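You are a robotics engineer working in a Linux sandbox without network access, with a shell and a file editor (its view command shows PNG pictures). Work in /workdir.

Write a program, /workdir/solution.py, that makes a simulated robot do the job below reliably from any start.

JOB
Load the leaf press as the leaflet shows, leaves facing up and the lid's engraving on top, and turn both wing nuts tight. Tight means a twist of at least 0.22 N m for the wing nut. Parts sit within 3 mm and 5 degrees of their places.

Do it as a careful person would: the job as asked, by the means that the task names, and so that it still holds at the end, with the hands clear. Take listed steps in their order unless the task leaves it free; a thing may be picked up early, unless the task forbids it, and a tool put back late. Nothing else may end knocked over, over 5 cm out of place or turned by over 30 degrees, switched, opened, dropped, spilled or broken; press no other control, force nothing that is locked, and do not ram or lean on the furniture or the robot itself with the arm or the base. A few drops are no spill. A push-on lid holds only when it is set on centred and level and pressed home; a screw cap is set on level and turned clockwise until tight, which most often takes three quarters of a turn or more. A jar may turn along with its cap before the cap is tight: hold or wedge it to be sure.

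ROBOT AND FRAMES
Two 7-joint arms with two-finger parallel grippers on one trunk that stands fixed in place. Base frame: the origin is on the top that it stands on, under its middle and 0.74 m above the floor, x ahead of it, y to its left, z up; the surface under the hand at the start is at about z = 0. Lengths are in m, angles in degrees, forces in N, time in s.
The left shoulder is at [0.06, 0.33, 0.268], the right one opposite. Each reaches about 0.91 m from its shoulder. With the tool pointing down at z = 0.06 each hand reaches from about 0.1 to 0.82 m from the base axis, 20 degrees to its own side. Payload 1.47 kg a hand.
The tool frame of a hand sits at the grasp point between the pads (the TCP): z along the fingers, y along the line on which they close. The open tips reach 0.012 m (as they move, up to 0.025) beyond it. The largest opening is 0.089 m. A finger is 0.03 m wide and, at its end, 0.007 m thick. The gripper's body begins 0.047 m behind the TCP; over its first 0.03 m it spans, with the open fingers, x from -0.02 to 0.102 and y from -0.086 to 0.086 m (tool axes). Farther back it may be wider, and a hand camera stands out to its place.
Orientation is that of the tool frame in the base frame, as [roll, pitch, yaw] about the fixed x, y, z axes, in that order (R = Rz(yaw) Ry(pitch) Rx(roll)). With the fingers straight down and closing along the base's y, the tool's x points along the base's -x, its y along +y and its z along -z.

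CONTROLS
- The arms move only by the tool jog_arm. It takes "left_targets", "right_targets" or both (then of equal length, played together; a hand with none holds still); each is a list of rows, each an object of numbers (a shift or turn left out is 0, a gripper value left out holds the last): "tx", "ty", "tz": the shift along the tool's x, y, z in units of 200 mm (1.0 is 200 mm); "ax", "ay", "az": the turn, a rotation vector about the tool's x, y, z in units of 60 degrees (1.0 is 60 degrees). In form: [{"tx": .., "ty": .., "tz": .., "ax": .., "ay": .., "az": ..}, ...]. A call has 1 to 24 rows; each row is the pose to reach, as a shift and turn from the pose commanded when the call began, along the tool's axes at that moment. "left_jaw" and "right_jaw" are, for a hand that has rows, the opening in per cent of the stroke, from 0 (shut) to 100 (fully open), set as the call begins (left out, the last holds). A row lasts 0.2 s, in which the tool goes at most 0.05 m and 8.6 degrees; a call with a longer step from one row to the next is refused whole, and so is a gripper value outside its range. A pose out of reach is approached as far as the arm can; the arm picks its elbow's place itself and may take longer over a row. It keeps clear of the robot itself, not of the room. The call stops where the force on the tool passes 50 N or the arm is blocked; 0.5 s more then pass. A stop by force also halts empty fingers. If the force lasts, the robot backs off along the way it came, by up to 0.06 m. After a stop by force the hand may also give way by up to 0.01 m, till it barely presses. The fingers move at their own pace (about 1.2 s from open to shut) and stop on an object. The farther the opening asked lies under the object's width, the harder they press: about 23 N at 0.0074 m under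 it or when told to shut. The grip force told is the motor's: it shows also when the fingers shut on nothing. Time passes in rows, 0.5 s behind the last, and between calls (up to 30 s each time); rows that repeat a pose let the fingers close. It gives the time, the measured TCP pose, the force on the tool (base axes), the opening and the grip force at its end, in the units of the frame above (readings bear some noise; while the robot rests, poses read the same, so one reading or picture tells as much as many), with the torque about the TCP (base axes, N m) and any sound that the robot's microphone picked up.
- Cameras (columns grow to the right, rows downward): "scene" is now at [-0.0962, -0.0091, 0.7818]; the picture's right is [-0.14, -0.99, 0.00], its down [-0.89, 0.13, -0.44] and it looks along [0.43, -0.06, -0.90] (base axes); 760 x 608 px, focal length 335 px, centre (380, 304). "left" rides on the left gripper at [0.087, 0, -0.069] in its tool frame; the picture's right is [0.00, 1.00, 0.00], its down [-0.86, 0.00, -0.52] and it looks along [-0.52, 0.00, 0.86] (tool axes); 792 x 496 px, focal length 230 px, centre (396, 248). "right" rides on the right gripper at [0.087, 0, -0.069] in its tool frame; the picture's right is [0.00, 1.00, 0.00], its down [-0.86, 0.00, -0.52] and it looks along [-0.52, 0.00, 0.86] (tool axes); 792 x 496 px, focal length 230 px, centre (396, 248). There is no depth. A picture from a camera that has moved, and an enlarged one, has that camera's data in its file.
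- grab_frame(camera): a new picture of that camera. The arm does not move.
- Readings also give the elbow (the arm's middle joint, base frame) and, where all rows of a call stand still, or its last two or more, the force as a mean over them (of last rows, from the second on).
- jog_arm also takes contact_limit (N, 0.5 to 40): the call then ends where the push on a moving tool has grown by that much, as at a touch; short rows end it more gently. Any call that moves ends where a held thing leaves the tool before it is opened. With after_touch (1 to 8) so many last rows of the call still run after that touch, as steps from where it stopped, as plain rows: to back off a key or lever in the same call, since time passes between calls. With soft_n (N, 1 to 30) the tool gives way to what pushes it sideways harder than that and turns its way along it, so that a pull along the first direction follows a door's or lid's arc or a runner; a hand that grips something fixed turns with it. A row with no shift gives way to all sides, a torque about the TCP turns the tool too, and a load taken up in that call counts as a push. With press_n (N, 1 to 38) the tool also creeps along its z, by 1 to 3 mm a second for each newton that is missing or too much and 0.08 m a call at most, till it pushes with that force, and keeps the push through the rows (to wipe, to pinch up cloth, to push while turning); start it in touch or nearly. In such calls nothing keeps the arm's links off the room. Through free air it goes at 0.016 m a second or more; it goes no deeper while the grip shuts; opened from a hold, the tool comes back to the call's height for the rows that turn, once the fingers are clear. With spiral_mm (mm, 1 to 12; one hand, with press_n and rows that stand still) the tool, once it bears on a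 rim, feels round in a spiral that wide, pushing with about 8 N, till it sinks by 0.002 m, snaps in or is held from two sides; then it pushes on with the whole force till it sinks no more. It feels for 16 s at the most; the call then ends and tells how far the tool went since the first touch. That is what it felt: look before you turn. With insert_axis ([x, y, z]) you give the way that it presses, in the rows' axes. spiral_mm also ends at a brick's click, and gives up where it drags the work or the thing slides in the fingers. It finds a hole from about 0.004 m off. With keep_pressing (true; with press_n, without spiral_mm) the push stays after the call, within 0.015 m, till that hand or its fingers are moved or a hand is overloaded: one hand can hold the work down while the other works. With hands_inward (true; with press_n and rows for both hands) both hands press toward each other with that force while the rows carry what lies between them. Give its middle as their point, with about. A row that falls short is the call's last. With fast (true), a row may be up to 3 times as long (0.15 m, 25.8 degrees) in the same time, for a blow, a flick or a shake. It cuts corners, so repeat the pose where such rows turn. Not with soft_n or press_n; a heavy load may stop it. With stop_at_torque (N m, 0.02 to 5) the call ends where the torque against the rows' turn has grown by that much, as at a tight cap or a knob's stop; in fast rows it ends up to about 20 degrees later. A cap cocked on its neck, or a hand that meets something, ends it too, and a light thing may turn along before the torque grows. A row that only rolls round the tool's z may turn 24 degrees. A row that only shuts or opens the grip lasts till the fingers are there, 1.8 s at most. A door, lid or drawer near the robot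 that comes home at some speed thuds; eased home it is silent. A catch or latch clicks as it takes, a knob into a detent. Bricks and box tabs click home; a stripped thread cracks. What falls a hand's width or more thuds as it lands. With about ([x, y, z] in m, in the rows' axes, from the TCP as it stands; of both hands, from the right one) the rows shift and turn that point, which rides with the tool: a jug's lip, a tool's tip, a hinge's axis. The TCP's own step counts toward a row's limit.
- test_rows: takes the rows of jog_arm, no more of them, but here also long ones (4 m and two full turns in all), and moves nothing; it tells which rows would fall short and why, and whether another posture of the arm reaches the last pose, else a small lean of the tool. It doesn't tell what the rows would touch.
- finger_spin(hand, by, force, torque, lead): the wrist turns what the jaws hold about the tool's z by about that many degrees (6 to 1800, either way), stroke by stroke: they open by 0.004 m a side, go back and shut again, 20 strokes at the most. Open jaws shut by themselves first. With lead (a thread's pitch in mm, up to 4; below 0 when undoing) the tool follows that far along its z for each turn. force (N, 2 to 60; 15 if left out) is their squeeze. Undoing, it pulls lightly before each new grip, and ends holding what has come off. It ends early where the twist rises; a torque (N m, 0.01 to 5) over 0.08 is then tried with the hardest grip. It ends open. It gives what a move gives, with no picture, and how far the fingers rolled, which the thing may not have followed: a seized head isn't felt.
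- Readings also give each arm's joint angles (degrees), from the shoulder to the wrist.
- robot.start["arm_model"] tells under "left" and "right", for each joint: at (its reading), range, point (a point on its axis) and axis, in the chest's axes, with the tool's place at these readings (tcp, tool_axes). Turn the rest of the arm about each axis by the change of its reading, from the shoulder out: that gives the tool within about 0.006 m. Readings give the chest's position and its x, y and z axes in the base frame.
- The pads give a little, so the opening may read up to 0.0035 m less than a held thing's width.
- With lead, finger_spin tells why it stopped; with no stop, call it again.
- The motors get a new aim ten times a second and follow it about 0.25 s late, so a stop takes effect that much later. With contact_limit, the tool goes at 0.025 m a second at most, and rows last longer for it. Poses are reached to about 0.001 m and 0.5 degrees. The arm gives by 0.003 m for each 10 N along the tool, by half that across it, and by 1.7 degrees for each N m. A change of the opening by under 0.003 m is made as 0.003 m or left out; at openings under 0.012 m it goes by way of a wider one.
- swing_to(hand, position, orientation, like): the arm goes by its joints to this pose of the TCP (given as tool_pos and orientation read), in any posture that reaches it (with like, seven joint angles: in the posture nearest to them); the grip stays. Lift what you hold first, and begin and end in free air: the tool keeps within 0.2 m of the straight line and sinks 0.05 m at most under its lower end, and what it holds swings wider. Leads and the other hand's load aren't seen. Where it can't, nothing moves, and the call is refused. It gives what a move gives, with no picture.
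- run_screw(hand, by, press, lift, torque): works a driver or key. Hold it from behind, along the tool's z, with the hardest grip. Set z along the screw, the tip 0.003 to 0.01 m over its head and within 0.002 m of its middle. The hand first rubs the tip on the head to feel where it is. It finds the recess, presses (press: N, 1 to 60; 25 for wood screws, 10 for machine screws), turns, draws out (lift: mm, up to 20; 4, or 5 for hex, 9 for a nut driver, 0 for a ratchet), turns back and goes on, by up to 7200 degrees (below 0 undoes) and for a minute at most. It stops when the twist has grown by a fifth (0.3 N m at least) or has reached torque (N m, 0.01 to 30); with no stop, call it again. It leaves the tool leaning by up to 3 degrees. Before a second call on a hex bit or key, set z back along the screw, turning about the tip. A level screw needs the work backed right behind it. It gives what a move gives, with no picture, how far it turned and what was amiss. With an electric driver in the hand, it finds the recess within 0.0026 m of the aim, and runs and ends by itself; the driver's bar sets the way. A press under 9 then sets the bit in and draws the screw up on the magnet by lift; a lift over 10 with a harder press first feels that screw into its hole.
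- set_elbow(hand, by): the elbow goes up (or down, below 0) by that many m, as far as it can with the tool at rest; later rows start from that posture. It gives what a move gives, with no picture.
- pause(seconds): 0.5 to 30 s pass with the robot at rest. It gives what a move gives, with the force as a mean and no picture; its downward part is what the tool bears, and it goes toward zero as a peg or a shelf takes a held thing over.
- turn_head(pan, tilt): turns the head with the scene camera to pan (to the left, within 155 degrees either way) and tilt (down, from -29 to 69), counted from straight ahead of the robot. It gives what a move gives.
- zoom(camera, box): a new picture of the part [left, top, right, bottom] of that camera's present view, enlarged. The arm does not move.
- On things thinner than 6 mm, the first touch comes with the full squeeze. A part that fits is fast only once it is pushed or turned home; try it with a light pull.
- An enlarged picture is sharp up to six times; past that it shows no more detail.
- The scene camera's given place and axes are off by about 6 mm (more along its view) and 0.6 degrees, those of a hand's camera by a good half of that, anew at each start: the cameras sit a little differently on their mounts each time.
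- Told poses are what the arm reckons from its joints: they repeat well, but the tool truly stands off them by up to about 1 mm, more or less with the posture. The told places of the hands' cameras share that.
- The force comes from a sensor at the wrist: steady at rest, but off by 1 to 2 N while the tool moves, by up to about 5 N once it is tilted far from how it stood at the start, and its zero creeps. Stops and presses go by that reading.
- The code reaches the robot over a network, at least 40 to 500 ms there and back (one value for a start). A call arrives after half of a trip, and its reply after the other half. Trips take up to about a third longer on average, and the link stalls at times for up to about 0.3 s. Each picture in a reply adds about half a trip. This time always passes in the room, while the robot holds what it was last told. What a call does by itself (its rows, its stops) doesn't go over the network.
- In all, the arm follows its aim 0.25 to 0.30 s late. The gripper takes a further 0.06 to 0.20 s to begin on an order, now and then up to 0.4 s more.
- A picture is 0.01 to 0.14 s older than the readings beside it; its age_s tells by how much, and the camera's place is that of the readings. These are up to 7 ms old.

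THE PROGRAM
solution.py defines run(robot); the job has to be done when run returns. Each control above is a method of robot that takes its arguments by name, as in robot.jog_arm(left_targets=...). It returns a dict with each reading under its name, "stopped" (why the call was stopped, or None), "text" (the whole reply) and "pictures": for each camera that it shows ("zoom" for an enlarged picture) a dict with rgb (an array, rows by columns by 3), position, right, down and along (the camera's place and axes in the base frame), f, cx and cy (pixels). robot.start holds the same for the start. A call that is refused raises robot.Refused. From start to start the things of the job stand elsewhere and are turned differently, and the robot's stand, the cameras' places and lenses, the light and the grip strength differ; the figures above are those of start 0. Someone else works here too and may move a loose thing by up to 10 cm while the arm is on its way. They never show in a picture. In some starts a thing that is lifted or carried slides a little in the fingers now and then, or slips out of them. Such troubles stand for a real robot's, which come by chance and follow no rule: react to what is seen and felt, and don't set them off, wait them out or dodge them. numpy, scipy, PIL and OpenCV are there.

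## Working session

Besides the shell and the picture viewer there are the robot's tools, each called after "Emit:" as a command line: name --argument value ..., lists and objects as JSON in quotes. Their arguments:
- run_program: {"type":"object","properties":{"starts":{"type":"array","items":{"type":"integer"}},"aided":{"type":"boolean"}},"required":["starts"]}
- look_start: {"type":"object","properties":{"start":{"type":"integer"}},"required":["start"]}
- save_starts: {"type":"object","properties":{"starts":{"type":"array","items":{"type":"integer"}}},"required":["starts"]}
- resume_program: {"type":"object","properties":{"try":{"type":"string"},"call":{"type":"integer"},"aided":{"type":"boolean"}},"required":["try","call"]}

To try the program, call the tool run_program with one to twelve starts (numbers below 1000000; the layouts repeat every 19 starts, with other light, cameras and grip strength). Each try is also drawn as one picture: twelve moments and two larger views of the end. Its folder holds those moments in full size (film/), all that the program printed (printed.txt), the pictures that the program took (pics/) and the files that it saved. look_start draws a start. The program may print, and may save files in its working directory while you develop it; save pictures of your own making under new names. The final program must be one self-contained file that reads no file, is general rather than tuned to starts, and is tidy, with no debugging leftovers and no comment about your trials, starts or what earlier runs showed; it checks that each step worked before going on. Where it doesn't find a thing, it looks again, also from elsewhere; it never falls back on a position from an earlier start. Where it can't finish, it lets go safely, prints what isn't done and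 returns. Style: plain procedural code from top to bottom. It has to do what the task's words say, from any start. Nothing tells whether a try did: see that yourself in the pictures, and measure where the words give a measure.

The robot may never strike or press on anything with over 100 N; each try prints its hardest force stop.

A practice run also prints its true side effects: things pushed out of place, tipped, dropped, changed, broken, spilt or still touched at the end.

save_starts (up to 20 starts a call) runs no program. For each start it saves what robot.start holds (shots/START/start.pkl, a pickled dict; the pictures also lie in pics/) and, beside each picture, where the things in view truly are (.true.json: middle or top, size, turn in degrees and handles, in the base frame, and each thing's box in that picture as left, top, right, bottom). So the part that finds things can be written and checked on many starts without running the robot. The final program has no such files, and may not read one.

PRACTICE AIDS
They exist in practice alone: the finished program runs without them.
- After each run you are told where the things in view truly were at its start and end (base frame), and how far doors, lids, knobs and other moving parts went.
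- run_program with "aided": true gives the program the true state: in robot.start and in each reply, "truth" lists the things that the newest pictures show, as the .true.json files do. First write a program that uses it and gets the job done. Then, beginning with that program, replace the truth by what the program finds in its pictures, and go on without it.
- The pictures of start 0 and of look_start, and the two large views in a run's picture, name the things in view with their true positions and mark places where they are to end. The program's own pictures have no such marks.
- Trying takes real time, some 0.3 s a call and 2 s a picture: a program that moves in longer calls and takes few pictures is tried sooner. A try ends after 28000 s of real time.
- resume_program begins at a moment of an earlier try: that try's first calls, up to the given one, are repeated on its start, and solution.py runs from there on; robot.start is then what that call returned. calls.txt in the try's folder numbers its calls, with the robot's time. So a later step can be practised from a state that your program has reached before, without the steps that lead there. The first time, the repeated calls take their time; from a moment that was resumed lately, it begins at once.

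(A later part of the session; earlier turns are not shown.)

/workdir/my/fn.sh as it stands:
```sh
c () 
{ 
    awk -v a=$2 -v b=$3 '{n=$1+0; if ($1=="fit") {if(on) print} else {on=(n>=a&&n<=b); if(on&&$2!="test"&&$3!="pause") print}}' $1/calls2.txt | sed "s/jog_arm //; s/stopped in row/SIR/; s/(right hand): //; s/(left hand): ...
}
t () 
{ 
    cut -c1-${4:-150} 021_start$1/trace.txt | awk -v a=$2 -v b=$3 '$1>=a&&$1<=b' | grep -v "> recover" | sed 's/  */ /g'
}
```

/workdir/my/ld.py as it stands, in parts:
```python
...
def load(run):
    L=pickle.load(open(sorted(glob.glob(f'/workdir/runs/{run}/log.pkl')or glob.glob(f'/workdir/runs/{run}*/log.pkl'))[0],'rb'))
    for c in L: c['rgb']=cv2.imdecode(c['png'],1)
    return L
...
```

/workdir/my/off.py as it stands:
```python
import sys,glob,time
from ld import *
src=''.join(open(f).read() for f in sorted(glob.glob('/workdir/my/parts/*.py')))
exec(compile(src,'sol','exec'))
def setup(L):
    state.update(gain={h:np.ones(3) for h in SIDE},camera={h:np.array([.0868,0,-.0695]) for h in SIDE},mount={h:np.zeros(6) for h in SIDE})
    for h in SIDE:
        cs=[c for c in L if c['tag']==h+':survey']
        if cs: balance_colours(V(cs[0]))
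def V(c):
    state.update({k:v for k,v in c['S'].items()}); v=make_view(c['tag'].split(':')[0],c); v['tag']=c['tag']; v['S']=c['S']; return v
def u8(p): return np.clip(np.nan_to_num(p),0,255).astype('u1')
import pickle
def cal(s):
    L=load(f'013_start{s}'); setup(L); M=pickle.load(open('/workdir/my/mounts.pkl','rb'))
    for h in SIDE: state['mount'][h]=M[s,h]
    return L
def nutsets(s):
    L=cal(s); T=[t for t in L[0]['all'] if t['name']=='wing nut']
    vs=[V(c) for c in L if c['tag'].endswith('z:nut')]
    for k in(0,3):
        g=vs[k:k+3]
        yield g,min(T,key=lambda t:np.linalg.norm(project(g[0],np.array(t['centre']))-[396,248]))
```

```bash
cd /workdir/runs; . ../my/fn.sh; cat ../my/t8.py ../my/off2.py; echo == 1; t 1 50 1153 | grep -v "sightings\|fit_nut\|find_bolt \[\|= measure_held\|= pick . [rgy]" | awk '/!!/{print p2; print p1; print; next}{p2=p1;p1=$0}' | head -60
```

```text
from off2 import *
ims=[]
for a in sys.argv[1:]:
    r,n=a.split(':'); L=load(r); c=[c for c in L if c['call']<=int(n)][-1]; ims.append(c['rgb'])
mont(ims,2,sc=0.8)
from off import *
def VV(c):
    h=c['tag'].split(':')[0]
    state.setdefault('gain',{}); state.setdefault('mount',{}); state.setdefault('camera',{})
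    state['gain'][h]=c['gain']; state['mount'][h]=c['mount']; state['camera'][h]=c['camera']; state['table_warmth']=c['tw']
    return V(c)
def at_call(L,n): return [c for c in L if c['call']==n][0]
== 1
 266 436.8 > load_layer 5
 273 461.5 = examine l felt [407.8 24.6 27. ] yaw 90.4 lean 0.0 | err [-0.2 0.6] yaw 0.4 tilt 0 z [0.021, 0.027]
 280 466.5 !! examine the base isn't where it was
 297 490.4 = examine r base [ 321.3 -189.1 24. ] yaw 90.5 lean 0.0 | err [-0.7 -0.1] yaw -0.5 tilt 0 z [0.009, 0.073]
 304 514.9 = examine l felt [407.9 24.5 27. ] yaw 90.4 lean 0.0 | err [-0.1 0.5] yaw 0.4 tilt 0 z [0.021, 0.027]
 311 519.9 !! examine the base isn't where it was
 342 572.8 = examine l base [ 323.9 -187.5 24. ] yaw 88.7 lean 0.0 | err [1.9 1.5] yaw -2.3 tilt 0 z [0.009, 0.073]
 348 585.7 = pick l felt [ 0.1 0. 17. ] yaw -270 lean 0 o 0.0484 g 4.0
 472 760.6 !! slip_over_bolts the felt doesn't go over the bolts
 958 1423.3 = pick r nut [-8.7 -0. 23.4] yaw -204 lean 10 o 0.0136 g 27.9
 959 1423.3 = low_carry 0.052
 981 1458.2 !! examine the nut isn't where it was
1012 1511.4 = examine l base [ 328.8 -186.9 24. ] yaw 83.4 lean 0.0 | err [-0.2 1.1] yaw -0.6 tilt 0 z [0.009, 0.073]
1012 1511.4 > fetch_nut left
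1024 1524.2 !! examine the nut isn't where it was
1055 1577.6 = examine l base [ 328.5 -187.3 24. ] yaw 83.4 lean 0.0 | err [-0.5 0.7] yaw -0.6 tilt 0 z [0.009, 0.073]
1055 1577.6 > fetch_nut left
1067 1590.3 !! examine the nut isn't where it was
1098 1643.8 = examine l base [ 328.6 -187. 24. ] yaw 83.4 lean 0.0 | err [-0.4 1. ] yaw -0.6 tilt 0 z [0.009, 0.073]
1098 1643.8 > fetch_nut left
1110 1656.4 !! examine the nut isn't where it was
1141 1709.8 = examine l base [ 328.7 -187. 24. ] yaw 83.4 lean 0.0 | err [-0.3 1. ] yaw -0.6 tilt 0 z [0.009, 0.073]
1141 1709.8 > fetch_nut left
1153 1722.5 !! examine the nut isn't where it was
```

```bash
cd /workdir/my; cat kin.py; cd ../runs; . ../my/fn.sh; t 18 50 880 | grep -v "sightings\|fit_nut\|find_bolt \[\|= measure_held" | head -60
```

```text
import pickle,numpy as np
from scipy.spatial.transform import Rotation as Rot
np.set_printoptions(precision=3,suppress=True,linewidth=200)
AM=pickle.load(open('/workdir/shots/0/start.pkl','rb'))['arm_model']
def down(yaw,tilt=0):
    return (Rot.from_euler('z',yaw,degrees=True)*Rot.from_euler('y',180+tilt,degrees=True)).as_matrix()
def fk(h,q):
    m=AM[h]; R=np.eye(3); t=np.array([0,0,.268]); P=[];A=[]
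    for a,p,q0,qi in zip(m['axis'],m['point'],m['at'],q):
        a=np.array(a)/np.linalg.norm(a); p=np.array(p); P.append(R@p+t); A.append(R@a)
        Q=Rot.from_rotvec(a*np.radians(qi-q0)).as_matrix(); t=t+R@(p-Q@p); R=R@Q
    return R@m['tcp']+t, R@np.array(m['tool_axes']).T, np.array(P),np.array(A)
def ik(h,p,R,q):
    q=np.array(q,float); lo,hi=np.array(AM[h]['range']).T
    for i in range(150):
        pp,RR,P,A=fk(h,q); e=np.r_[p-pp,.2*Rot.from_matrix(R@RR.T).as_rotvec()]
        if np.linalg.norm(e)<2e-4: return q
        J=np.vstack([np.cross(A,pp-P).T,.2*A.T]); free=np.ones(7)
        for k in range(3):
            Jf=J*free; dq=np.degrees(Jf.T@np.linalg.solve(Jf@Jf.T+1e-4*np.eye(6),e)); dq*=min(1,12/abs(dq).max())
            b=(q+dq>hi-3)|(q+dq<lo+3)
            if not b.any(): break
            free[b]=0
        q=np.clip(q+dq,lo+3,hi-3)
if __name__=='__main__':
    print(fk('right',[41.3,-3.7,2.6,159.7,0.4,24.1,-46.6])[:2])
    for r in(.24,.22,.2,.18,.16,.14,.12):
        p=np.array([.06+r,-.33,.045])
        for nm,s in(('norm',[0,-10,0,160,0,30,-90]),('flip',[0,-10,0,165,170,-20,90]),('sideA',[70,-90,-85,160,-85,90,-120]),('sideB',[-70,-90,85,160,85,90,-60]),('midA',[40,-45,-50,170,-50,50,-100])):
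            q=ik('right',p,down(-90),s)
            if q is not None: print(r,nm,q.round(),'elbow',fk('right',q)[2][3],'wrist',fk('right',q)[2][5])
    for yaw in (0,45,90,135,180,-135,-90,-45):
      for s in ([0,0,0,130,0,-40,0],[0,10,0,120,80,90,0],[0,10,0,120,-80,90,0],[0,10,0,120,170,130,0],[0,10,0,120,80,90,120],[0,10,0,120,-80,90,-120],[0,10,0,120,80,90,-120],[0,10,0,120,-80,90,120]):
        q=ik('right',np.array([.32,-.1,.09]),down(yaw,-80),s)
        if q is not None: print('horiz',yaw,q.round(),'elbow',fk('right',q)[2][3],'wrist',fk('right',q)[2][5])
    print(down(0,-80))
 53 108.8 = calibrate q 0.81 [-2.9 3.8 5.4] mad 0.14
 53 108.8 > load_layer 1
 67 125.3 = examine r base [ 349.6 -152.4 24. ] yaw 152.3 lean 0.0 | err [0.6 0.6] yaw 0.3 tilt 0 z [0.009, 0.073]
 79 139.7 = examine r nut [ 309.4 -260.3 15.6] yaw -66.2 lean 90.0 | err [ 0.4 -0.3] yaw -0.2 tilt 90 z [0.009, 0.023]
 130 168.2 !! examine the left hand can't get where it would look from
 145 192.4 !! examine the nut isn't where it was
 157 205.3 !! examine the nut isn't where it was
 213 236.9 = examine l nut [ 108.1 -230.8 6.6] yaw -140.1 lean 90.0 | err [-0.9 0.2] yaw -0.1 tilt 90 z [0.0, 0.014]
 228 263.7 = examine r nut [ 309.4 -260.3 15.6] yaw -65.7 lean 90.0 | err [ 0.4 -0.3] yaw 0.3 tilt 90 z [0.009, 0.023]
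 228 263.7 > move_nut nut
 234 277.3 = pick r nut [-11.5 -0. 25. ] yaw -156 lean 0 o 0.0232 g 28.1
 238 277.3 = low_carry 0.049
 246 291.6 > move_press base base
 253 297.8 = examine r base [ 349.3 -152.7 24. ] yaw 152.3 lean 0.0 | err [0.3 0.3] yaw 0.3 tilt 0 z [0.009, 0.073]
 260 312.7 = pick r base [-0.3 0. 10.3] yaw -208 lean 0 o 0.0539 g 16.3
 261 312.7 = low_carry 0.090
 275 334.9 = examine r base [ 300.2 -176.7 24. ] yaw 89.0 lean 0.0 | err [0.2 0.3] yaw -0.0 tilt 0 z [0.009, 0.073]
 279 340.4 = examine r felt [ 178.8 -386.5 27. ] yaw 89.0 lean 0.0 | err [-0.2 0.5] yaw -0.0 tilt 0 z [0.021, 0.027]
 296 358.0 = fit_plate merit 1.17
 296 358.0 = examine l felt [ 179.1 -387.2 27. ] yaw 88.9 lean 0.0 | err [ 0.1 -0.2] yaw -0.1 tilt 0 z [0.021, 0.027]
 307 379.3 = examine r felt [ 178.9 -386.6 27. ] yaw 89.0 lean 0.0 | err [-0.1 0.4] yaw -0.0 tilt 0 z [0.021, 0.027]
 331 400.4 = pick r felt [19.5 0. 27.6] yaw -91 lean 24 o 0.0496 g 3.0
 340 414.1 = slip_over_bolts at [ 0.5 0.2 -9.2]
 351 427.1 = examine r base [ 300. -176.7 24. ] yaw 88.9 lean 0.0 | err [0. 0.3] yaw -0.1 tilt 0 z [0.009, 0.073]
 351 427.1 > load_layer 2
 355 432.4 = examine r red [ 276.8 -388.3 26. ] yaw 88.9 lean 0.0 | err [-0.2 -0.3] yaw -0.1 tilt 0 z [0.021, 0.026]
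 363 449.1 = pick r red [ 0.3 -0. 15.3] yaw 89 lean 0 o 0.0539 g 18.3
 372 465.3 = slip_over_bolts at [ 0.7 0.1 -8.6]
 383 477.9 = examine r base [ 300.4 -177. 24. ] yaw 88.9 lean 0.0 | err [0.4 0. ] yaw -0.1 tilt 0 z [0.009, 0.073]
 383 477.9 > load_layer 3
 389 491.6 = examine l yellow [186.8 37.5 26. ] yaw 88.9 lean 0.0 | err [-0.2 0.5] yaw -0.1 tilt 0 z [0.021, 0.026]
 396 496.7 = examine l base [ 299.7 -176.7 24. ] yaw 88.8 lean 0.0 | err [-0.3 0.3] yaw -0.2 tilt 0 z [0.009, 0.073]
 402 509.1 = pick l yellow [-0.1 -0. 15.6] yaw 89 lean 0 o 0.0539 g 18.5
 415 529.5 = slip_over_bolts at [-0.5 0.1 -8.7]
 426 541.4 = examine l base [ 299.4 -177. 24. ] yaw 88.8 lean 0.0 | err [-0.6 -0. ] yaw -0.2 tilt 0 z [0.009, 0.073]
 426 541.4 > load_layer 4
 432 555.2 = examine r green [ 375.4 -390.5 26. ] yaw 88.9 lean 0.0 | err [ 0.4 -0.5] yaw -0.1 tilt 0 z [0.021, 0.026]
 439 560.5 = examine r base [ 300.2 -176.8 24. ] yaw 89.0 lean 0.0 | err [0.2 0.2] yaw -0.0 tilt 0 z [0.009, 0.073]
 445 576.1 = pick r green [-0.3 0. 14.9] yaw 89 lean 0 o 0.0539 g 17.8
 447 579.3 STOP stopped in row 6 (right hand): the held thing left the tool; the commanded pose is now the measured one
 447 579.3 !! load_layer the right arm was stopped: stopped in row 6 (right hand): the held thing left the tool; the commanded pose is now the meas
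 448 580.5 > load_layer 4
 474 622.7 = examine l nut [ 228.3 -245.5 14.3] yaw -38.0 lean 117.0 | err [-0.7 0.5] yaw 1.0 tilt 117 z [0.004, 0.025]
 474 622.7 > move_nut nut
 480 637.7 = pick l nut [ 8.9 0. 21.1] yaw 52 lean 0 o 0.0357 g 28.0
 481 637.7 = low_carry 0.084
 488 650.9 > move_press base base
 498 666.4 = examine r base [ 300.3 -176.9 24. ] yaw 88.9 lean 0.0 | err [0.3 0.1] yaw -0.1 tilt 0 z [0.009, 0.073]
 505 679.9 = pick r base [ 0. -0. 10.8] yaw -91 lean 0 o 0.0539 g 8.4
 506 679.9 = low_carry 0.091
 520 697.6 = examine r base [ 271.7 -176.5 24. ] yaw 89.2 lean 0.0 | err [-0.3 0.5] yaw 0.2 tilt 0 z [0.009, 0.073]
 524 703.0 = fit_plate merit 1.04
 524 703.0 = examine r green [ 330.7 -377.2 26. ] yaw 101.5 lean 0.0 | err [-0.3 -2.2] yaw -1.5 tilt 10 z [0.009, 0.037]
 531 716.8 = pick r green [ 0.3 0. 15.8] yaw -259 lean 0 o 0.0542 g 17.5
 533 721.3 STOP stopped in row 12 (right hand): the held thing left the tool; the commanded pose is now the measured one
 533 721.3 !! load_layer the right arm was stopped: stopped in row 12 (right hand): the held thing left the tool; the commanded pose is now the mea
 534 722.5 > load_layer 4
 546 736.4 = examine r green [ 313.2 -311.6 14. ] yaw -1.1 lean 0.0 | err [0.2 0.4] yaw -0.1 tilt 0 z [0.009, 0.014]
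 553 751.3 = examine l green [ 312.4 -312. 14. ] yaw -1.2 lean 0.0 | err [-0.6 0. ] yaw -0.2 tilt 0 z [0.009, 0.014]
 560 765.8 = examine r green [ 313.1 -311.5 14. ] yaw -1.0 lean 0.0 | err [0.1 0.5] yaw -0.0 tilt 0 z [0.009, 0.014]
```

```bash
cd /workdir/runs; . ../my/fn.sh; t 18 561 640 | grep -v "find_bolt \[\|= measure_held" | head -14; echo == 11; t 11 50 1412 | grep -v "sightings\|fit_nut\|find_bolt \[\|= measure_held\|= pick . [rgy]" | awk '/!!/{print p2; print p1; print; next}{p2=p1;p1=$0}' | head -20; cd ../my; python t8.py 021_start18:524 021_start18:546 021_start18:565 021_start18:572
```

```text
 565 770.2 !! examine the base isn't where it was
 565 770.2 > load_layer 4
 573 775.0 = sightings base [265, -175, 22]:0.93 [279, -175, 60]:0.81
 577 784.1 !! examine the base isn't where it was
 581 787.8 !! examine the base isn't where it was
 592 812.3 = sightings base [266, -180, 22]:0.51
 598 829.2 !! examine the base isn't where it was
 606 834.0 = sightings base [272, -176, 22]:0.96 [272, -170, 60]:0.55
 610 843.1 !! examine the base isn't where it was
 614 846.7 !! examine the base isn't where it was
 625 870.5 = sightings base 
 635 886.0 = sightings base [277, -183, 60]:0.94 [269, -169, 22]:0.70
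 639 895.0 !! examine the base isn't where it was
== 11
 419 730.1 SOUND ['heard: thud']
 419 730.1 STOP stopped in row 6 (left hand): the held thing left the tool; the commanded pose is now the measured one
 419 730.1 !! load_washer the left arm was stopped: stopped in row 6 (left hand): the held thing left the tool; the commanded pose is now the measu
 566 1013.7 = pick_upright True
 566 1013.7 > start_nut left 0
 573 1027.7 !! start_nut the nut slipped out
 566 1013.7 > start_nut left 0
 575 1030.7 > load_nut 0
 599 1064.7 !! examine the nut isn't where it was
 566 1013.7 > start_nut left 0
 575 1030.7 > load_nut 0
 623 1103.4 !! examine the nut isn't where it was
 566 1013.7 > start_nut left 0
 575 1030.7 > load_nut 0
 635 1118.2 !! examine the nut isn't where it was
 566 1013.7 > start_nut left 0
 575 1030.7 > load_nut 0
 655 1140.9 !! examine the nut isn't where it was
 566 1013.7 > start_nut left 0
 575 1030.7 > load_nut 0
```

View /workdir/my/m.png

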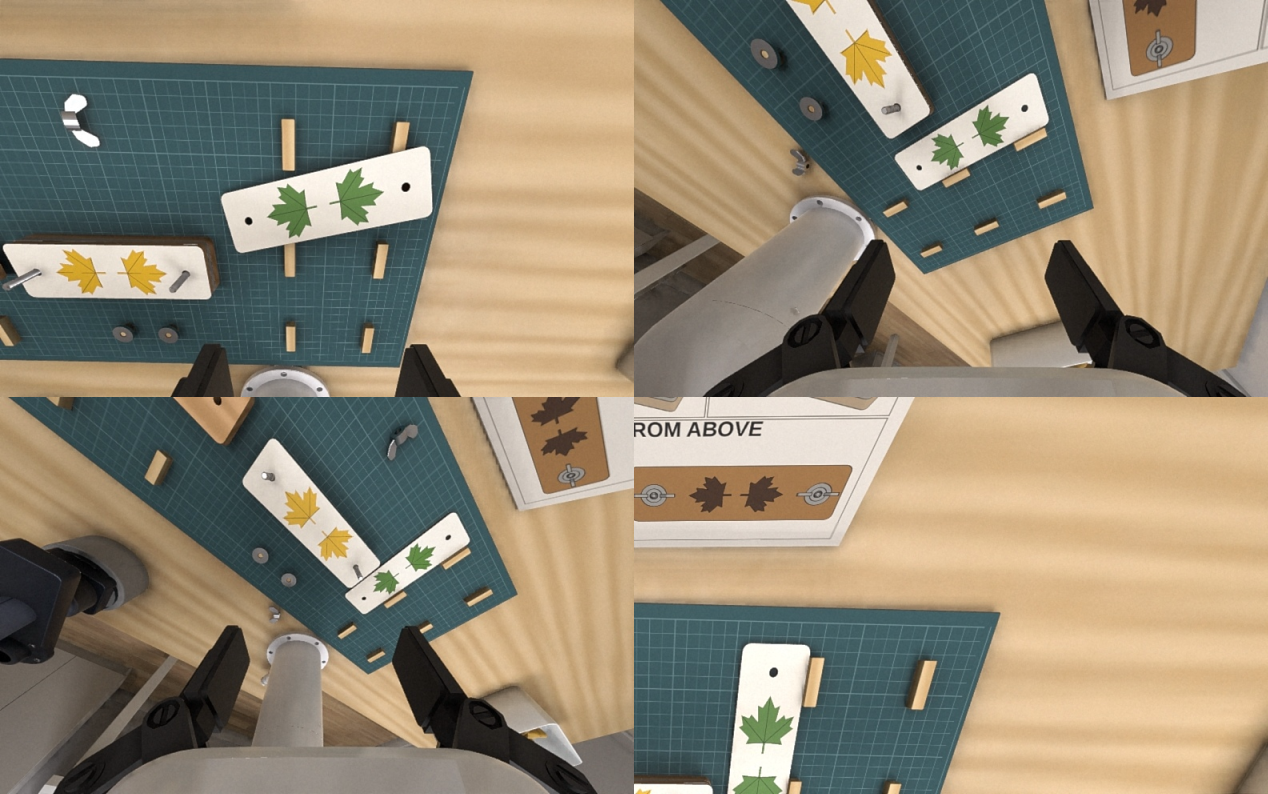

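```bash
cd /workdir/runs; . ../my/fn.sh; c 021_start11 566 576 | sed 's/ J\[.*\]//'; cd ../my; cat > tr.py <<'E'
import pickle,sys
L=pickle.load(open(f'/workdir/runs/{sys.argv[1]}/log.pkl','rb')); a,b=int(sys.argv[3]),int(sys.argv[4]); last=None
for c in L:
    if a<=c['call']<=b:
        s=[(u['centre'],u['yaw'],u['tilt']) for u in c['truth'] or [] if sys.argv[2] in u['name']]
        if s!=last and s: print(c['call'],s); last=s
E
python tr.py 021_start11 "wing nut" 560 700 | head -8; cd ../runs; t 11 575 640 | grep -v "find_bolt \[" | head; echo; t 1 836 990 | grep -v "find_bolt \[\|examine . nut" | head -40
```

```text
566 1013.7 left n1 {'left_jaw': 0} [334.8,-98.4,100.0] [-180.0,-0.4,45.7] F[0.1,-0.7,0.4] T0.03 o0.0031 g23.8  
568 1015.6 left n3 {} [334.6,-98.7,129.9] [-180.0,-0.4,45.7] F[-0.3,-0.7,0.6] T0.02 o0.0031 g23.0  
569 1020.0 left n18 {} [300.7,-85.5,154.1] [179.9,-0.2,-59.9] F[-0.4,-0.6,0.5] T0.03 o0.0031 g23.7  
572 1026.1 left n15 {} [344.3,-160.2,122.0] [179.8,-0.2,30.0] F[0.1,-0.5,0.9] T0.03 o0.0028 g22.8  
573 1027.7 left n4 {} [343.4,-161.0,115.1] [-179.8,0.1,29.8] F[-0.7,-0.6,2.6] T0.03 o0.0 g19.9  
574 1029.2 left n1 {'left_jaw': 33} [344.0,-160.3,114.5] [-179.8,0.2,30.1] F[-0.1,-0.5,0.8] T0.02 o0.0301 g0.1  
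575 1030.7 left n3 {} [344.4,-159.9,144.0] [-179.9,0.2,30.1] F[-0.2,-0.7,0.6] T0.03 o0.0301 g0.0  
576 1032.2 left n3 {} [344.7,-160.3,150.2] [-179.9,0.2,30.2] F[-0.2,-0.6,0.6] T0.02 o0.0301 g0.1  
571 [([0.132, -0.001, 0.007], 121.0, 90), ([0.3, -0.085, 0.124], -60.0, 0)]
583 [([0.132, -0.001, 0.007], 121.0, 90), ([0.343, -0.161, 0.081], 33.0, 0)]
 575 1030.7 > load_nut 0
 587 1046.8 = sightings nut [133, -2, 12]:172.77 [365, -19, 12]:72.21
 599 1064.7 = fit_nut score -1 nut [355.1 -3.6 20. ] yaw 68.0 lean 45.5 | err [ 12.1 157.4] yaw 35.0 tilt 0 z [0.072, 0.091]
 599 1064.7 !! examine the nut isn't where it was
 609 1079.2 = sightings nut [332, -184, 12]:207.22 [136, -3, 12]:178.97 [365, -19, 12]:56.90 [366, -64, 12]:17.30
 623 1103.4 = fit_nut score -1 nut [353.6 -33.4 19.9] yaw 75.4 lean 46.7 | err [ 10.6 127.6] yaw 42.4 tilt 0 z [0.072, 0.091]
 623 1103.4 !! examine the nut isn't where it was
 635 1118.2 = fit_nut score 8 nut [343.5 -36.6 16.2] yaw -135.1 lean 135.0 | err [ 0.5 124.4] yaw 11.9 tilt 0 z [0.072, 0.091]
 635 1118.2 !! examine the nut isn't where it was

 838 1364.4 = tighten True
 840 1367.1 = run_down {0: np.float64(2193.502443482928)}
 840 1367.1 > load_nut 1
 845 1371.0 = examine l base [ 328.6 -187. 24. ] yaw 83.4 lean 0.0 | err [-0.4 1. ] yaw -0.6 tilt 0 z [0.009, 0.073]
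 845 1371.0 > fetch_nut left
 875 1387.6 = fit_nut score 167 nut [ 183.1 -278.4 15.6] yaw -24.4 lean 90.0 | err [0.1 0.6] yaw 0.6 tilt 90 z [0.004, 0.027]
 875 1387.6 > tip_over left nut
 875 1387.6 = tip_over False
 875 1387.6 > move_nut nut
 958 1423.3 = pick r nut [-8.7 -0. 23.4] yaw -204 lean 10 o 0.0136 g 27.9
 959 1423.3 = low_carry 0.052
 981 1458.2 = fit_nut score 72 nut [248.9 -96.2 14.3] yaw 57.5 lean 117.0 | err [-0.1 1.8] yaw -4.5 tilt 117 z [0.004, 0.025]
 981 1458.2 !! examine the nut isn't where it was
 981 1458.2 > load_nut 1
```

```bash
cd /workdir/runs; . ../my/fn.sh; echo == 16; t 16 50 1300 | grep -v "sightings\|fit_nut\|find_bolt \[\|= measure_held\|= pick . [rgyfl]\|slip_over\|load_layer\|examine . [rgyfl]" | awk '$1>470' | head -80
```

```text
== 16
 475 757.0 = examine l nut [ 395.2 -108.4 15.4] yaw 23.9 lean 93.4 | err [0.2 0.6] yaw -0.1 tilt 90 z [0.004, 0.027]
 475 757.0 > tip_over left nut
 481 771.0 = tip_over True
 493 783.7 = examine l nut [ 394.5 -111.5 14.3] yaw 24.0 lean 117.0 | err [0.5 1.5] yaw -0.0 tilt 117 z [0.004, 0.025]
 493 783.7 > stand_up nut
 500 800.0 !! pick the fingers missed the nut
 503 804.1 > load_nut 0
 507 808.1 = fit_plate merit 1.33
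 509 808.1 = examine l base [327.1 -72.1 24. ] yaw 90.2 lean 0.0 | err [1.1 0.9] yaw 0.2 tilt 0 z [0.009, 0.073]
 509 808.1 > fetch_nut left
 521 822.1 = examine l nut [ 393.7 -111. 15.6] yaw 24.8 lean 93.7 | err [1.7 1. ] yaw -0.2 tilt 90 z [0.004, 0.027]
 521 822.1 > tip_over left nut
 527 835.8 = tip_over True
 539 848.6 = examine l nut [ 396.1 -112.8 14.3] yaw 25.0 lean 117.0 | err [1.1 1.2] yaw -0.0 tilt 117 z [0.004, 0.025]
 539 848.6 > stand_up nut
 545 862.5 = pick l nut [-9.8 -0. 22.4] yaw -245 lean 0 o 0.0355 g 27.3
 555 883.6 = stand_up True
 567 896.3 = examine l nut [317.9 -79.2 72.5] yaw -133.9 lean 0.0 | err [0.9 0.8] yaw 0.1 tilt 0 z [0.063, 0.082]
 567 896.3 > pick_upright left nut
 575 910.8 = pick_upright True
 575 910.8 > start_nut left 0
 592 940.6 > run_down left 0
 667 1103.8 STOP stopped in row 9 (left hand): the torque grew by the amount asked; the commanded pose is now the measured one
 667 1103.8 > tighten left
 671 1108.4 = tighten True
 673 1111.5 = run_down {0: np.float64(2192.298254665609)}
 673 1111.5 > load_nut 1
 678 1115.9 = examine l base [357.5 -77.6 24. ] yaw 66.8 lean 0.0 | err [0.5 1.4] yaw -0.2 tilt 0 z [0.009, 0.073]
 678 1115.9 > fetch_nut left
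 690 1129.8 = examine l nut [ 491.7 -193.8 5.3] yaw 69.4 lean 117.0 | err [0.7 1.2] yaw -0.6 tilt 117 z [-0.005, 0.016]
 690 1129.8 > stand_up nut
 690 1129.8 = stand_up False
 690 1129.8 > move_nut nut
 699 1156.7 = pick r nut [ 5.3 0. 21.3] yaw -6 lean 0 o 0.0352 g 28.2
 700 1156.7 = low_carry 0.105
 722 1190.8 !! examine the nut isn't where it was
 722 1190.8 > load_nut 1
 744 1218.3 = examine r nut [304.6 -19.8 15.6] yaw -152.8 lean 90.0 | err [0.6 0.2] yaw -2.8 tilt 90 z [0.004, 0.027]
 751 1243.5 !! examine the base isn't where it was
 751 1243.5 > load_nut 1
 769 1283.2 = examine l base [336.7 47.8 24. ] yaw 27.7 lean 0.0 | err [0.7 1.8] yaw -0.3 tilt 0 z [0.009, 0.073]
 774 1287.8 = examine l base [336.6 47.6 24. ] yaw 27.7 lean 0.0 | err [0.6 1.6] yaw -0.3 tilt 0 z [0.009, 0.073]
 774 1287.8 > fetch_nut left
 786 1301.4 = examine l nut [305. -19.4 15.8] yaw -150.4 lean 86.8 | err [1. 0.6] yaw -0.4 tilt 90 z [0.004, 0.027]
 786 1301.4 > tip_over left nut
 786 1301.4 = tip_over False
 786 1301.4 > move_nut nut
 795 1325.1 = pick r nut [ 4.3 -0. 23.4] yaw -61 lean 1 o 0.0129 g 27.7
 796 1325.1 = low_carry 0.098
 821 1376.8 = examine l nut [330.3 -46.8 18.5] yaw 81.3 lean 0.0 | err [1.3 1.2] yaw -0.7 tilt 0 z [0.009, 0.028]
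 821 1376.8 > pick_upright left nut
 829 1393.8 = pick_upright True
 829 1393.8 > start_nut left 1
 915 1535.2 !! start_nut the wing nut doesn't take the thread
 924 1552.4 > load_nut 1
 929 1559.0 = examine l base [336.4 47.2 24. ] yaw 29.4 lean 0.0 | err [0.4 1.2] yaw -0.6 tilt 0 z [0.009, 0.073]
 929 1559.0 > fetch_nut left
 941 1572.4 = examine l nut [331.9 -45. 18.5] yaw 80.4 lean 0.0 | err [0.9 1. ] yaw -0.6 tilt 0 z [0.009, 0.028]
 941 1572.4 > pick_upright left nut
 949 1589.7 = pick_upright True
 949 1589.7 > start_nut left 1
1035 1731.5 !! start_nut the wing nut doesn't take the thread
1044 1748.3 > load_nut 1
1049 1754.9 = examine l base [336.9 47.1 24. ] yaw 31.1 lean 0.0 | err [0.9 1.1] yaw 0.1 tilt 0 z [0.009, 0.073]
1049 1754.9 > fetch_nut left
1061 1768.3 = examine l nut [332.4 -44.7 18.5] yaw 79.8 lean 0.0 | err [0.4 0.3] yaw -1.2 tilt 0 z [0.009, 0.028]
1061 1768.3 > pick_upright left nut
1069 1785.7 = pick_upright True
1069 1785.7 > start_nut left 1
1149 1917.5 > run_down left 1
1224 2079.5 STOP stopped in row 10 (left hand): the torque grew by the amount asked; the commanded pose is now the measured one
1224 2079.5 > tighten left
1230 2087.4 = tighten True
1232 2091.1 = run_down {0: np.float64(2192.298254665609), 1: np.float64(2196.599301837105)}
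1235 2098.7 END real 3826 cpu 64
```

```bash
cd /workdir/runs; . ../my/fn.sh; cd ../my; python tr.py 021_start16 "press base" 560 780; python tr.py 021_start16 "wing nut" 690 745; cd ../runs;  c 021_start16 664 672 | sed 's/ J\[.*\]//'; echo; c 021_start16 699 712 | sed 's/ J\[.*\]//';  echo; c 021_start16 830 862 | sed 's/ J\[.*\]//'; grep " pause " 021_start16/calls2.txt | awk '$1>835&&$1<862' | sed 's/.* F\[/F[/; s/ T.*//' | tr '\n' ' '; t 16 829 836
```

```text
563 [([0.326, -0.073, 0.041], 90.0, 0)]
677 [([0.357, -0.079, 0.041], 67.0, 0)]
714 [([0.336, 0.046, 0.041], 28.0, 0)]
690 [([0.491, -0.195, 0.006], 70.0, 117), ([0.33, -0.143, 0.076], -4.0, 0)]
714 [([0.304, -0.02, 0.016], 30.0, 90), ([0.274, 0.013, 0.076], -13.0, 0)]
664 1097.7 left n13 {} [327.8,-142.3,104.7] [-179.7,0.2,29.2] F[0.1,-0.2,0.7] T0.03 o0.0459 g0.1  
665 1099.7 left n1 {'left_jaw': 0} [327.8,-142.7,104.9] [-179.7,0.2,29.2] F[0.7,-0.3,0.8] T0.02 o0.0033 g25.4  
666 1100.8 left n2 {} [327.6,-143.0,104.3] [179.9,0.1,29.2] F[-1.2,6.3,19.9] T0.02 o0.0033 g25.2  
667 1103.8 left n22 {'stop_at_torque': 0.15} [327.9,-142.0,104.5] [-179.8,-0.3,-2.0] F[-0.4,1.5,2.1] T0.0 o0.0033 g25.6 SIR 9 the torque grew by the 
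668 1105.0 left n2 {} [327.9,-142.4,104.0] [-179.9,-0.5,-1.9] F[-3.4,8.9,22.4] T0.05 o0.0033 g24.8  
669 1106.1 left n2 {} [328.2,-142.6,103.9] [180.0,-0.5,-2.6] F[-2.4,7.5,21.8] T0.17 o0.0033 g25.0  
670 1107.3 left n2 {} [328.4,-142.9,103.9] [-179.9,-0.5,-3.5] F[-2.4,5.3,21.1] T0.47 o0.0037 g25.5  
671 1108.4 left n2 {} [328.1,-142.7,104.4] [-179.8,-0.3,-3.7] F[1.0,0.0,1.2] T0.26 o0.0033 g26.1  
672 1110.2 left n1 {'left_jaw': 51} [327.7,-142.5,103.9] [-179.8,-0.4,-4.2] F[0.3,-0.1,0.1] T0.02 o0.0459 g0.1  

699 1156.7 right n1 {'right_jaw': 0} [496.9,-194.8,26.6] [179.7,0.0,174.4] F[-0.2,-0.5,0.6] T0.02 o0.0352 g28.2  
701 1158.7 right n4 {} [496.4,-195.0,105.0] [179.7,0.1,174.4] F[0.1,-0.3,0.3] T0.01 o0.0352 g28.0  
702 1162.1 right n13 {} [285.1,-8.3,103.5] [-179.4,-0.5,135.9] F[-9.4,-7.2,3.8] T0.17 o0.0352 g27.9  
703 1163.4 right n3 {} [290.2,-7.2,103.8] [179.6,0.3,134.7] F[-8.3,-5.7,2.5] T0.16 o0.0352 g28.4  
704 1165.2 right n2 {cl: 6} [294.6,-5.6,89.3] [179.0,0.4,134.4] F[0.1,-0.3,0.7] T0.02 o0.0355 g28.2 SIR 1 force
705 1166.3 right n2 {} [295.6,-6.5,90.2] [179.0,0.4,134.3] F[-0.1,-0.3,0.3] T0.02 o0.0355 g28.0  
706 1167.5 right n1 {'right_jaw': 51} [295.4,-6.5,90.1] [179.0,0.4,134.4] F[0.0,-0.3,0.4] T0.02 o0.0459 g0.1  
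707 1168.8 right n3 {} [295.0,-7.0,120.0] [179.0,0.4,134.3] F[0.2,-0.4,0.3] T0.02 o0.0459 g0.1  
708 1170.2 right n3 {} [294.1,-6.3,150.0] [179.0,0.4,134.4] F[0.0,-0.4,0.3] T0.01 o0.0459 g0.0  
709 1175.4 right n22 {} [198.4,-680.2,340.6] [179.9,0.2,89.9] F[0.0,-0.4,0.3] T0.01 o0.0459 g0.0  
710 1176.9 swing_to right n0 {} [200.1,-679.7,339.7] [180.0,0.1,90.0] F[0.0,-0.3,0.5] T0.02 o0.0459 g0.0  
712 1180.7 left n14 {} [249.4,73.2,251.0] [-179.9,0.1,-60.2] F[0.1,-0.2,0.1] T0.01 o0.0459 g0.1  

831 1395.8 left n5 {} [330.9,-46.5,130.4] [179.8,0.0,81.2] F[0.0,0.2,-0.2] T0.02 o0.0033 g24.9  
832 1400.2 left n18 {} [323.6,124.6,153.2] [179.9,0.0,-30.0] F[0.1,-0.1,0.0] T0.03 o0.0033 g25.6  
835 1406.1 left n16 {} [398.1,80.1,122.7] [179.8,-0.1,53.5] F[0.1,0.3,-0.1] T0.01 o0.0033 g25.3  
836 1407.7 left n4 {} [398.3,80.1,113.9] [-179.7,0.1,53.5] F[-0.4,0.1,0.4] T0.02 o0.0033 g25.3  
838 1411.2 left n9 {cl: 3} [397.8,79.9,109.3] [-179.7,0.0,53.5] F[-0.6,-0.1,0.4] T0.03 o0.0033 g25.1 SIR 7 force
839 1412.6 left n3 {} [398.3,79.7,113.4] [-179.7,0.1,53.5] F[0.3,-0.1,0.0] T0.02 o0.0033 g25.4  
841 1415.3 left n3 {} [397.9,79.9,113.9] [-179.7,0.1,53.5] F[0.2,-0.2,0.0] T0.02 o0.0033 g25.4  
842 1416.8 left n4 {} [399.3,81.8,115.0] [179.8,-0.1,53.5] F[-0.2,0.2,0.4] T0.02 o0.0033 g25.3  
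843 1418.6 left n5 {} [399.0,80.8,113.8] [-179.7,0.1,53.5] F[0.0,0.2,-0.1] T0.01 o0.0033 g25.4  
845 1422.2 left n9 {cl: 3} [397.9,80.2,109.0] [-179.7,-0.2,53.5] F[-0.5,-0.1,0.2] T0.01 o0.0033 g25.0 SIR 8 force
846 1423.6 left n3 {} [399.2,79.7,113.5] [-179.9,0.2,53.5] F[0.2,0.1,0.1] T0.02 o0.0033 g25.4  
848 1426.2 left n3 {} [398.7,80.1,114.3] [-179.8,0.2,53.5] F[0.1,0.0,0.0] T0.02 o0.0033 g25.2  
849 1427.8 left n4 {} [397.7,79.5,114.5] [180.0,-0.1,53.8] F[-0.3,0.1,0.0] T0.02 o0.0033 g25.4  
850 1429.6 left n5 {} [397.7,79.5,114.5] [180.0,-0.1,53.8] F[-0.4,0.2,0.0] T0.02 o0.0033 g25.2  
851 1431.3 left n5 {} [397.7,79.5,114.4] [-180.0,-0.1,53.3] F[-0.5,0.0,-0.2] T0.01 o0.0033 g25.7  
852 1433.1 left n5 {} [397.2,78.6,114.3] [-180.0,-0.1,53.3] F[-0.1,-0.1,-0.1] T0.01 o0.0033 g25.5  
853 1434.9 left n5 {} [397.8,79.8,114.3] [179.8,0.3,53.8] F[-0.1,-0.2,0.3] T0.02 o0.0033 g25.9  
854 1436.7 left n5 {} [397.4,79.0,114.1] [-180.0,-0.1,53.3] F[-0.3,0.1,0.4] T0.01 o0.0033 g24.9  
856 1440.4 left n9 {cl: 3} [397.9,79.6,109.1] [-180.0,-0.1,53.4] F[-0.2,-0.2,0.9] T0.06 o0.0033 g25.3 SIR 8 force
857 1441.7 left n3 {} [397.4,79.4,113.1] [180.0,-0.1,53.3] F[0.0,-0.1,0.2] T0.03 o0.0033 g25.6  
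859 1444.4 left n3 {} [397.2,79.3,113.9] [180.0,-0.1,53.3] F[0.1,-0.1,-0.1] T0.03 o0.0033 g25.1  
860 1446.0 left n4 {} [397.6,80.7,115.1] [-179.6,0.0,53.8] F[0.6,0.0,0.0] T0.01 o0.0033 g25.1  
861 1447.8 left n5 {} [397.5,80.8,113.8] [180.0,-0.1,53.8] F[0.1,0.1,-0.3] T0.01 o0.0033 g25.1  
862 1449.6 left n5 {} [397.5,80.8,114.9] [179.8,0.3,53.3] F[-0.3,0.4,-0.2] T0.01 o0.0033 g25.3  
F[-0.3, 0.1, 0.4] F[0.3, -0.2, 0.0] F[0.1, 0.1, -0.1] F[0.2, 0.1, 0.0] F[-0.3, 0.0, 0.5] F[0.0, -0.1, 0.3]  829 1393.8 = pick_upright True
 829 1393.8 > start_nut left 1
 834 1401.8 = find_bolt [-0.36 0. ] s 0.93
```

```bash
cd /workdir/runs; . ../my/fn.sh; for s in 1 2 8 9 11 13 16 17; do echo "== $s"; grep "> start_nut\|> run_down\|= run_down\|!! start_nut\|= examine . base" 021_start$s/trace.txt | awk '/start_nut|run_down/{if(b)print b; b=""; print; f=1; next} {b=$0; if(f==2){print b; b=""}; }' | sed 's/  */ /g; s/np.float64//g; s/lean.*err/err/; s/ tilt.*//; s/\.[0-9]\{5,\}//g' | cut -d' ' -f2,4- | tr '\n' '|'; echo; done
```

```text
== 1
623 = examine l base [ 321. -185.4 24. ] yaw 90.1 err [-0. 0.6] yaw 0.1|740 > start_nut left 0|757 > run_down left 0|840 = run_down {0: (2193)}|
== 2
622 = examine l base [345.7 -71.7 24. ] yaw 90.3 err [-0.3 0.3] yaw 0.3|702 > start_nut left 0|718 > run_down left 0|801 = run_down {0: (2194)}|806 = examine l base [363.3 -75.3 24. ] yaw 75.1 err [0.3 0.7] yaw 0.1|900 > start_nut left 1|917 > run_down left 1|1585.1 run_down {0: (2194), 1: (2195)}|
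== 8
388 = examine l base [ 362.6 -124.2 24. ] yaw 82.3 err [-0.4 -0.2] yaw 0.3|510 > start_nut left 0|525 > run_down left 0|607 = run_down {0: (2191)}|
== 9
465 = examine l base [ 346.5 -123.3 24. ] yaw 89.9 err [0.5 0.7] yaw -0.1|594 > start_nut left 0|608 > run_down left 0|690 = run_down {0: (2190)}|695 = examine l base [ 350.3 -125.2 24. ] yaw 87.2 err [0.3 0.8] yaw 0.2|788 > start_nut left 1|805 > run_down left 1|886 = run_down {0: (2190), 1: (2190)}|
== 11
465 = examine l base [342.4 -90.3 24. ] yaw 91.8 err [0.4 0.7] yaw -0.2|566 > start_nut left 0|573 !! start_nut the nut slipped out|
== 13
446 = examine l base [ 352.3 -113.8 24. ] yaw 90.3 err [-0.7 -0.8] yaw 0.3|582 > start_nut left 0|594 > run_down left 0|676 = run_down {0: (2192)}|841 = examine l base [ 360.3 -115.7 24. ] yaw 83.1 err [-0.7 0.3] yaw 0.1|923 > start_nut left 1|935 > run_down left 1|1501.4 run_down {0: (2192), 1: (2193)}|
== 16
509 = examine l base [327.1 -72.1 24. ] yaw 90.2 err [1.1 0.9] yaw 0.2|575 > start_nut left 0|592 > run_down left 0|673 = run_down {0: (2192)}|774 = examine l base [336.6 47.6 24. ] yaw 27.7 err [0.6 1.6] yaw -0.3|829 > start_nut left 1|915 !! start_nut the wing nut doesn't take the thread|929 = examine l base [336.4 47.2 24. ] yaw 29.4 err [0.4 1.2] yaw -0.6|949 > start_nut left 1|1731.5 start_nut the wing nut doesn't take the thread|1754.9 examine l base [336.9 47.1 24. ] yaw 31.1 err [0.9 1.1] yaw 0.1|1785.7 start_nut left 1|1917.5 run_down left 1|2091.1 run_down {0: (2192), 1: (2196)}|
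== 17
478 = examine r base [ 367.2 -282.1 24. ] yaw 90.5 err [ 0.2 -0.1] yaw -0.5|579 > start_nut right 0|663 !! start_nut the wing nut doesn't take the thread|676 = examine r base [ 368.7 -283. 24. ] yaw 88.7 err [-0.3 0. ] yaw -0.3|696 > start_nut right 0|775 !! start_nut the wing nut doesn't take the thread|788 = examine r base [ 367.4 -285.6 24. ] yaw 88.6 err [-0.6 -0.6] yaw -0.4|808 > start_nut right 0|888 !! start_nut the wing nut doesn't take the thread|901 = examine r base [ 367.4 -287.3 24. ] yaw 87.5 err [-0.6 -0.3] yaw -0.5|921 > start_nut right 0|1462.1 start_nut the wing nut doesn't take the thread|1476.7 examine r base [ 367.8 -288.9 24. ] yaw 86.6 err [-0.2 0.1] yaw -0.4|1502.4 start_nut right 0|1626.0 start_nut the wing nut doesn't take the thread|
```

```bash
cd /workdir/my; cat > eng.py <<'E'
import re,sys,glob
for run in sys.argv[1:]:
    tr=open(f'/workdir/runs/{run}/trace.txt').read().split('\n'); calls={}
    for l in open(f'/workdir/runs/{run}/calls2.txt'):
        m=re.match(r'(\d+) \S+ (\w+) (\w+) n\d+ (\{.*?\}) (\[.*?\]) (\[.*?\]) F(\[.*?\])',l)
        if m: calls[int(m[1])]=(m[2],m[4],eval(m[5]),eval(m[6]),eval(m[7]),'stopped' in l)
    for i,l in enumerate(tr):
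        if '> start_nut' in l:
            a=int(l.split()[0]); e=[x for x in tr[i+1:] if '> run_down' in x or '!!' in x][0]; b=int(e.split()[0]); out=[]
            for n in range(a,b+1):
                if n in calls and 'contact_limit' in calls[n][1]:
                    p=calls[n][2]; p0=p if not out else p0
                    f=calls.get(n+2); u=calls.get(n-1)
                    out.append(f"({p[0]-p0[0]:.1f},{p[1]-p0[1]:.1f},z{p[2]:.1f}{'' if calls[n][5] else ' free'} dF{f[4][2]-u[4][2]:.1f})" if f else '?')
            print(run[4:],l.split()[-2:],p0[:2],'OK' if 'run_down' in e else 'FAIL',' '.join(out))
E
python eng.py 019_start0 020_start0 021_start{1,2,8,9,13,16,17} | cut -c1-330
```

```text
start0 ['left', '0'] [347.8, -180.3] OK (0.0,0.0,z108.7 dF-2.3)
start0 ['left', '1'] [347.8, -180.3] FAIL 
start0 ['left', '0'] [348.4, -180.5] OK (0.0,0.0,z109.3 dF-1.9)
start0 ['left', '1'] [359.0, -42.0] OK (0.0,0.0,z109.7 dF-2.0)
start1 ['left', '0'] [321.4, -255.6] OK (0.0,0.0,z109.3 dF-2.4)
start2 ['left', '0'] [346.0, -141.9] OK (0.0,0.0,z109.5 dF-2.5)
start2 ['left', '1'] [381.0, -8.2] OK (0.0,0.0,z112.0 dF-2.5)
start8 ['left', '0'] [353.2, -193.5] OK (0.0,0.0,z109.2 dF-2.1)
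start9 ['left', '0'] [346.4, -193.6] OK (0.0,0.0,z108.5 dF-2.1)
start9 ['left', '1'] [353.1, -55.0] OK (0.0,0.0,z109.4 dF-1.2)
start13 ['left', '0'] [353.0, -183.7] OK (0.0,0.0,z109.4 dF-2.3)
start13 ['left', '1'] [368.9, -46.7] OK (0.0,0.0,z109.0 dF-2.0)
start16 ['left', '0'] [326.9, -142.3] OK (0.0,0.0,z109.4 dF-2.4)
start16 ['left', '1'] [397.8, 79.9] FAIL (0.0,0.0,z109.3 dF-0.4) (0.1,0.3,z109.0 dF0.1) (0.1,-0.3,z109.1 dF-0.2) (-0.4,1.2,z109.1 dF-0.1) (1.7,-0.5,z110.7 dF0.1) (-0.3,1.4,z109.2 dF0.1) (2.5,0.8,z110.7 dF0.1) (-0.8,0.7,z109.4 dF0.2) (1.4,-1.4,z110.7 dF0.0)
start16 ['left', '1'] [397.0, 81.7] FAIL (0.0,0.0,z109.3 dF-0.1) (0.4,0.8,z110.6 dF-0.2) (-0.4,-0.6,z109.5 dF-0.2) (0.2,-0.1,z109.2 dF0.1) (0.4,-0.6,z109.8 dF-0.1) (-0.2,0.6,z109.3 dF0.0) (1.6,-0.3,z110.9 dF-0.4) (-1.3,-0.5,z111.2 dF0.0) (0.9,-1.4,z111.0 dF-0.2)
start16 ['left', '1'] [396.8, 82.7] OK (0.0,0.0,z108.6 dF0.4) (-0.3,0.7,z108.8 dF0.3) (-0.7,-1.1,z110.0 dF-0.2) (-0.3,-0.1,z108.5 dF-0.1) (0.4,-0.2,z109.0 dF-0.5) (-0.4,1.3,z109.0 dF0.0) (1.3,0.3,z110.3 dF0.0) (-2.1,0.8,z109.4 dF-3.6)
start17 ['right', '0'] [367.7, -352.7] FAIL (0.0,0.0,z108.5 dF-0.1) (-0.5,1.9,z109.8 dF0.2) (-0.5,-0.8,z108.4 dF0.0) (-0.8,0.0,z110.0 dF0.1) (0.3,0.6,z108.4 dF0.0) (-0.9,1.4,z109.8 dF-0.1) (0.6,1.0,z108.3 dF-0.1) (-0.1,-0.8,z108.5 dF0.0) (1.0,-0.2,z109.7 dF0.0)
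start17 ['right', '0'] [367.1, -353.2] FAIL (0.0,0.0,z108.2 dF-0.1) (0.5,0.5,z109.7 dF0.0) (-0.1,-1.4,z108.0 dF-0.1) (-0.9,0.1,z109.6 dF-0.3) (1.5,0.0,z109.6 dF0.0) (-1.0,0.9,z109.8 dF-0.3) (1.5,0.7,z109.6 dF-0.1) (-1.0,-1.5,z108.2 dF0.0) (1.2,-0.8,z109.7 dF0.2)
start17 ['right', '0'] [365.9, -356.4] FAIL (0.0,0.0,z108.5 dF-0.1) (0.8,1.3,z108.8 dF-0.2) (-0.3,-0.5,z108.7 dF-0.2) (-0.7,0.8,z110.1 dF-0.2) (1.1,-0.4,z108.6 dF-0.1) (-0.8,1.7,z110.1 dF0.0) (1.3,0.8,z108.6 dF0.2) (0.2,0.1,z108.8 dF0.0) (1.4,0.0,z110.1 dF0.2)
start17 ['right', '0'] [364.4, -357.1] FAIL (0.0,0.0,z108.7 dF0.0) (0.8,1.1,z109.9 dF-0.1) (1.0,-1.2,z108.5 dF0.0) (-0.9,0.5,z110.0 dF0.1) (1.1,-0.1,z110.0 dF0.0) (-1.4,1.0,z109.9 dF0.0) (1.4,1.2,z110.0 dF-0.1) (-0.7,-1.5,z108.7 dF-0.1) (1.3,-1.5,z110.1 dF-0.1)
start17 ['right', '0'] [363.4, -359.2] FAIL (0.0,0.0,z108.8 dF-0.2) (0.4,1.1,z110.2 dF0.0) (-0.3,-0.8,z108.8 dF0.0) (-1.6,-0.5,z108.7 dF0.0) (1.2,0.8,z110.1 dF0.0) (-0.8,1.3,z110.1 dF0.0) (1.4,1.3,z109.9 dF0.0) (-1.2,-0.3,z108.5 dF0.0) (1.3,-1.8,z110.4 dF0.0)
```

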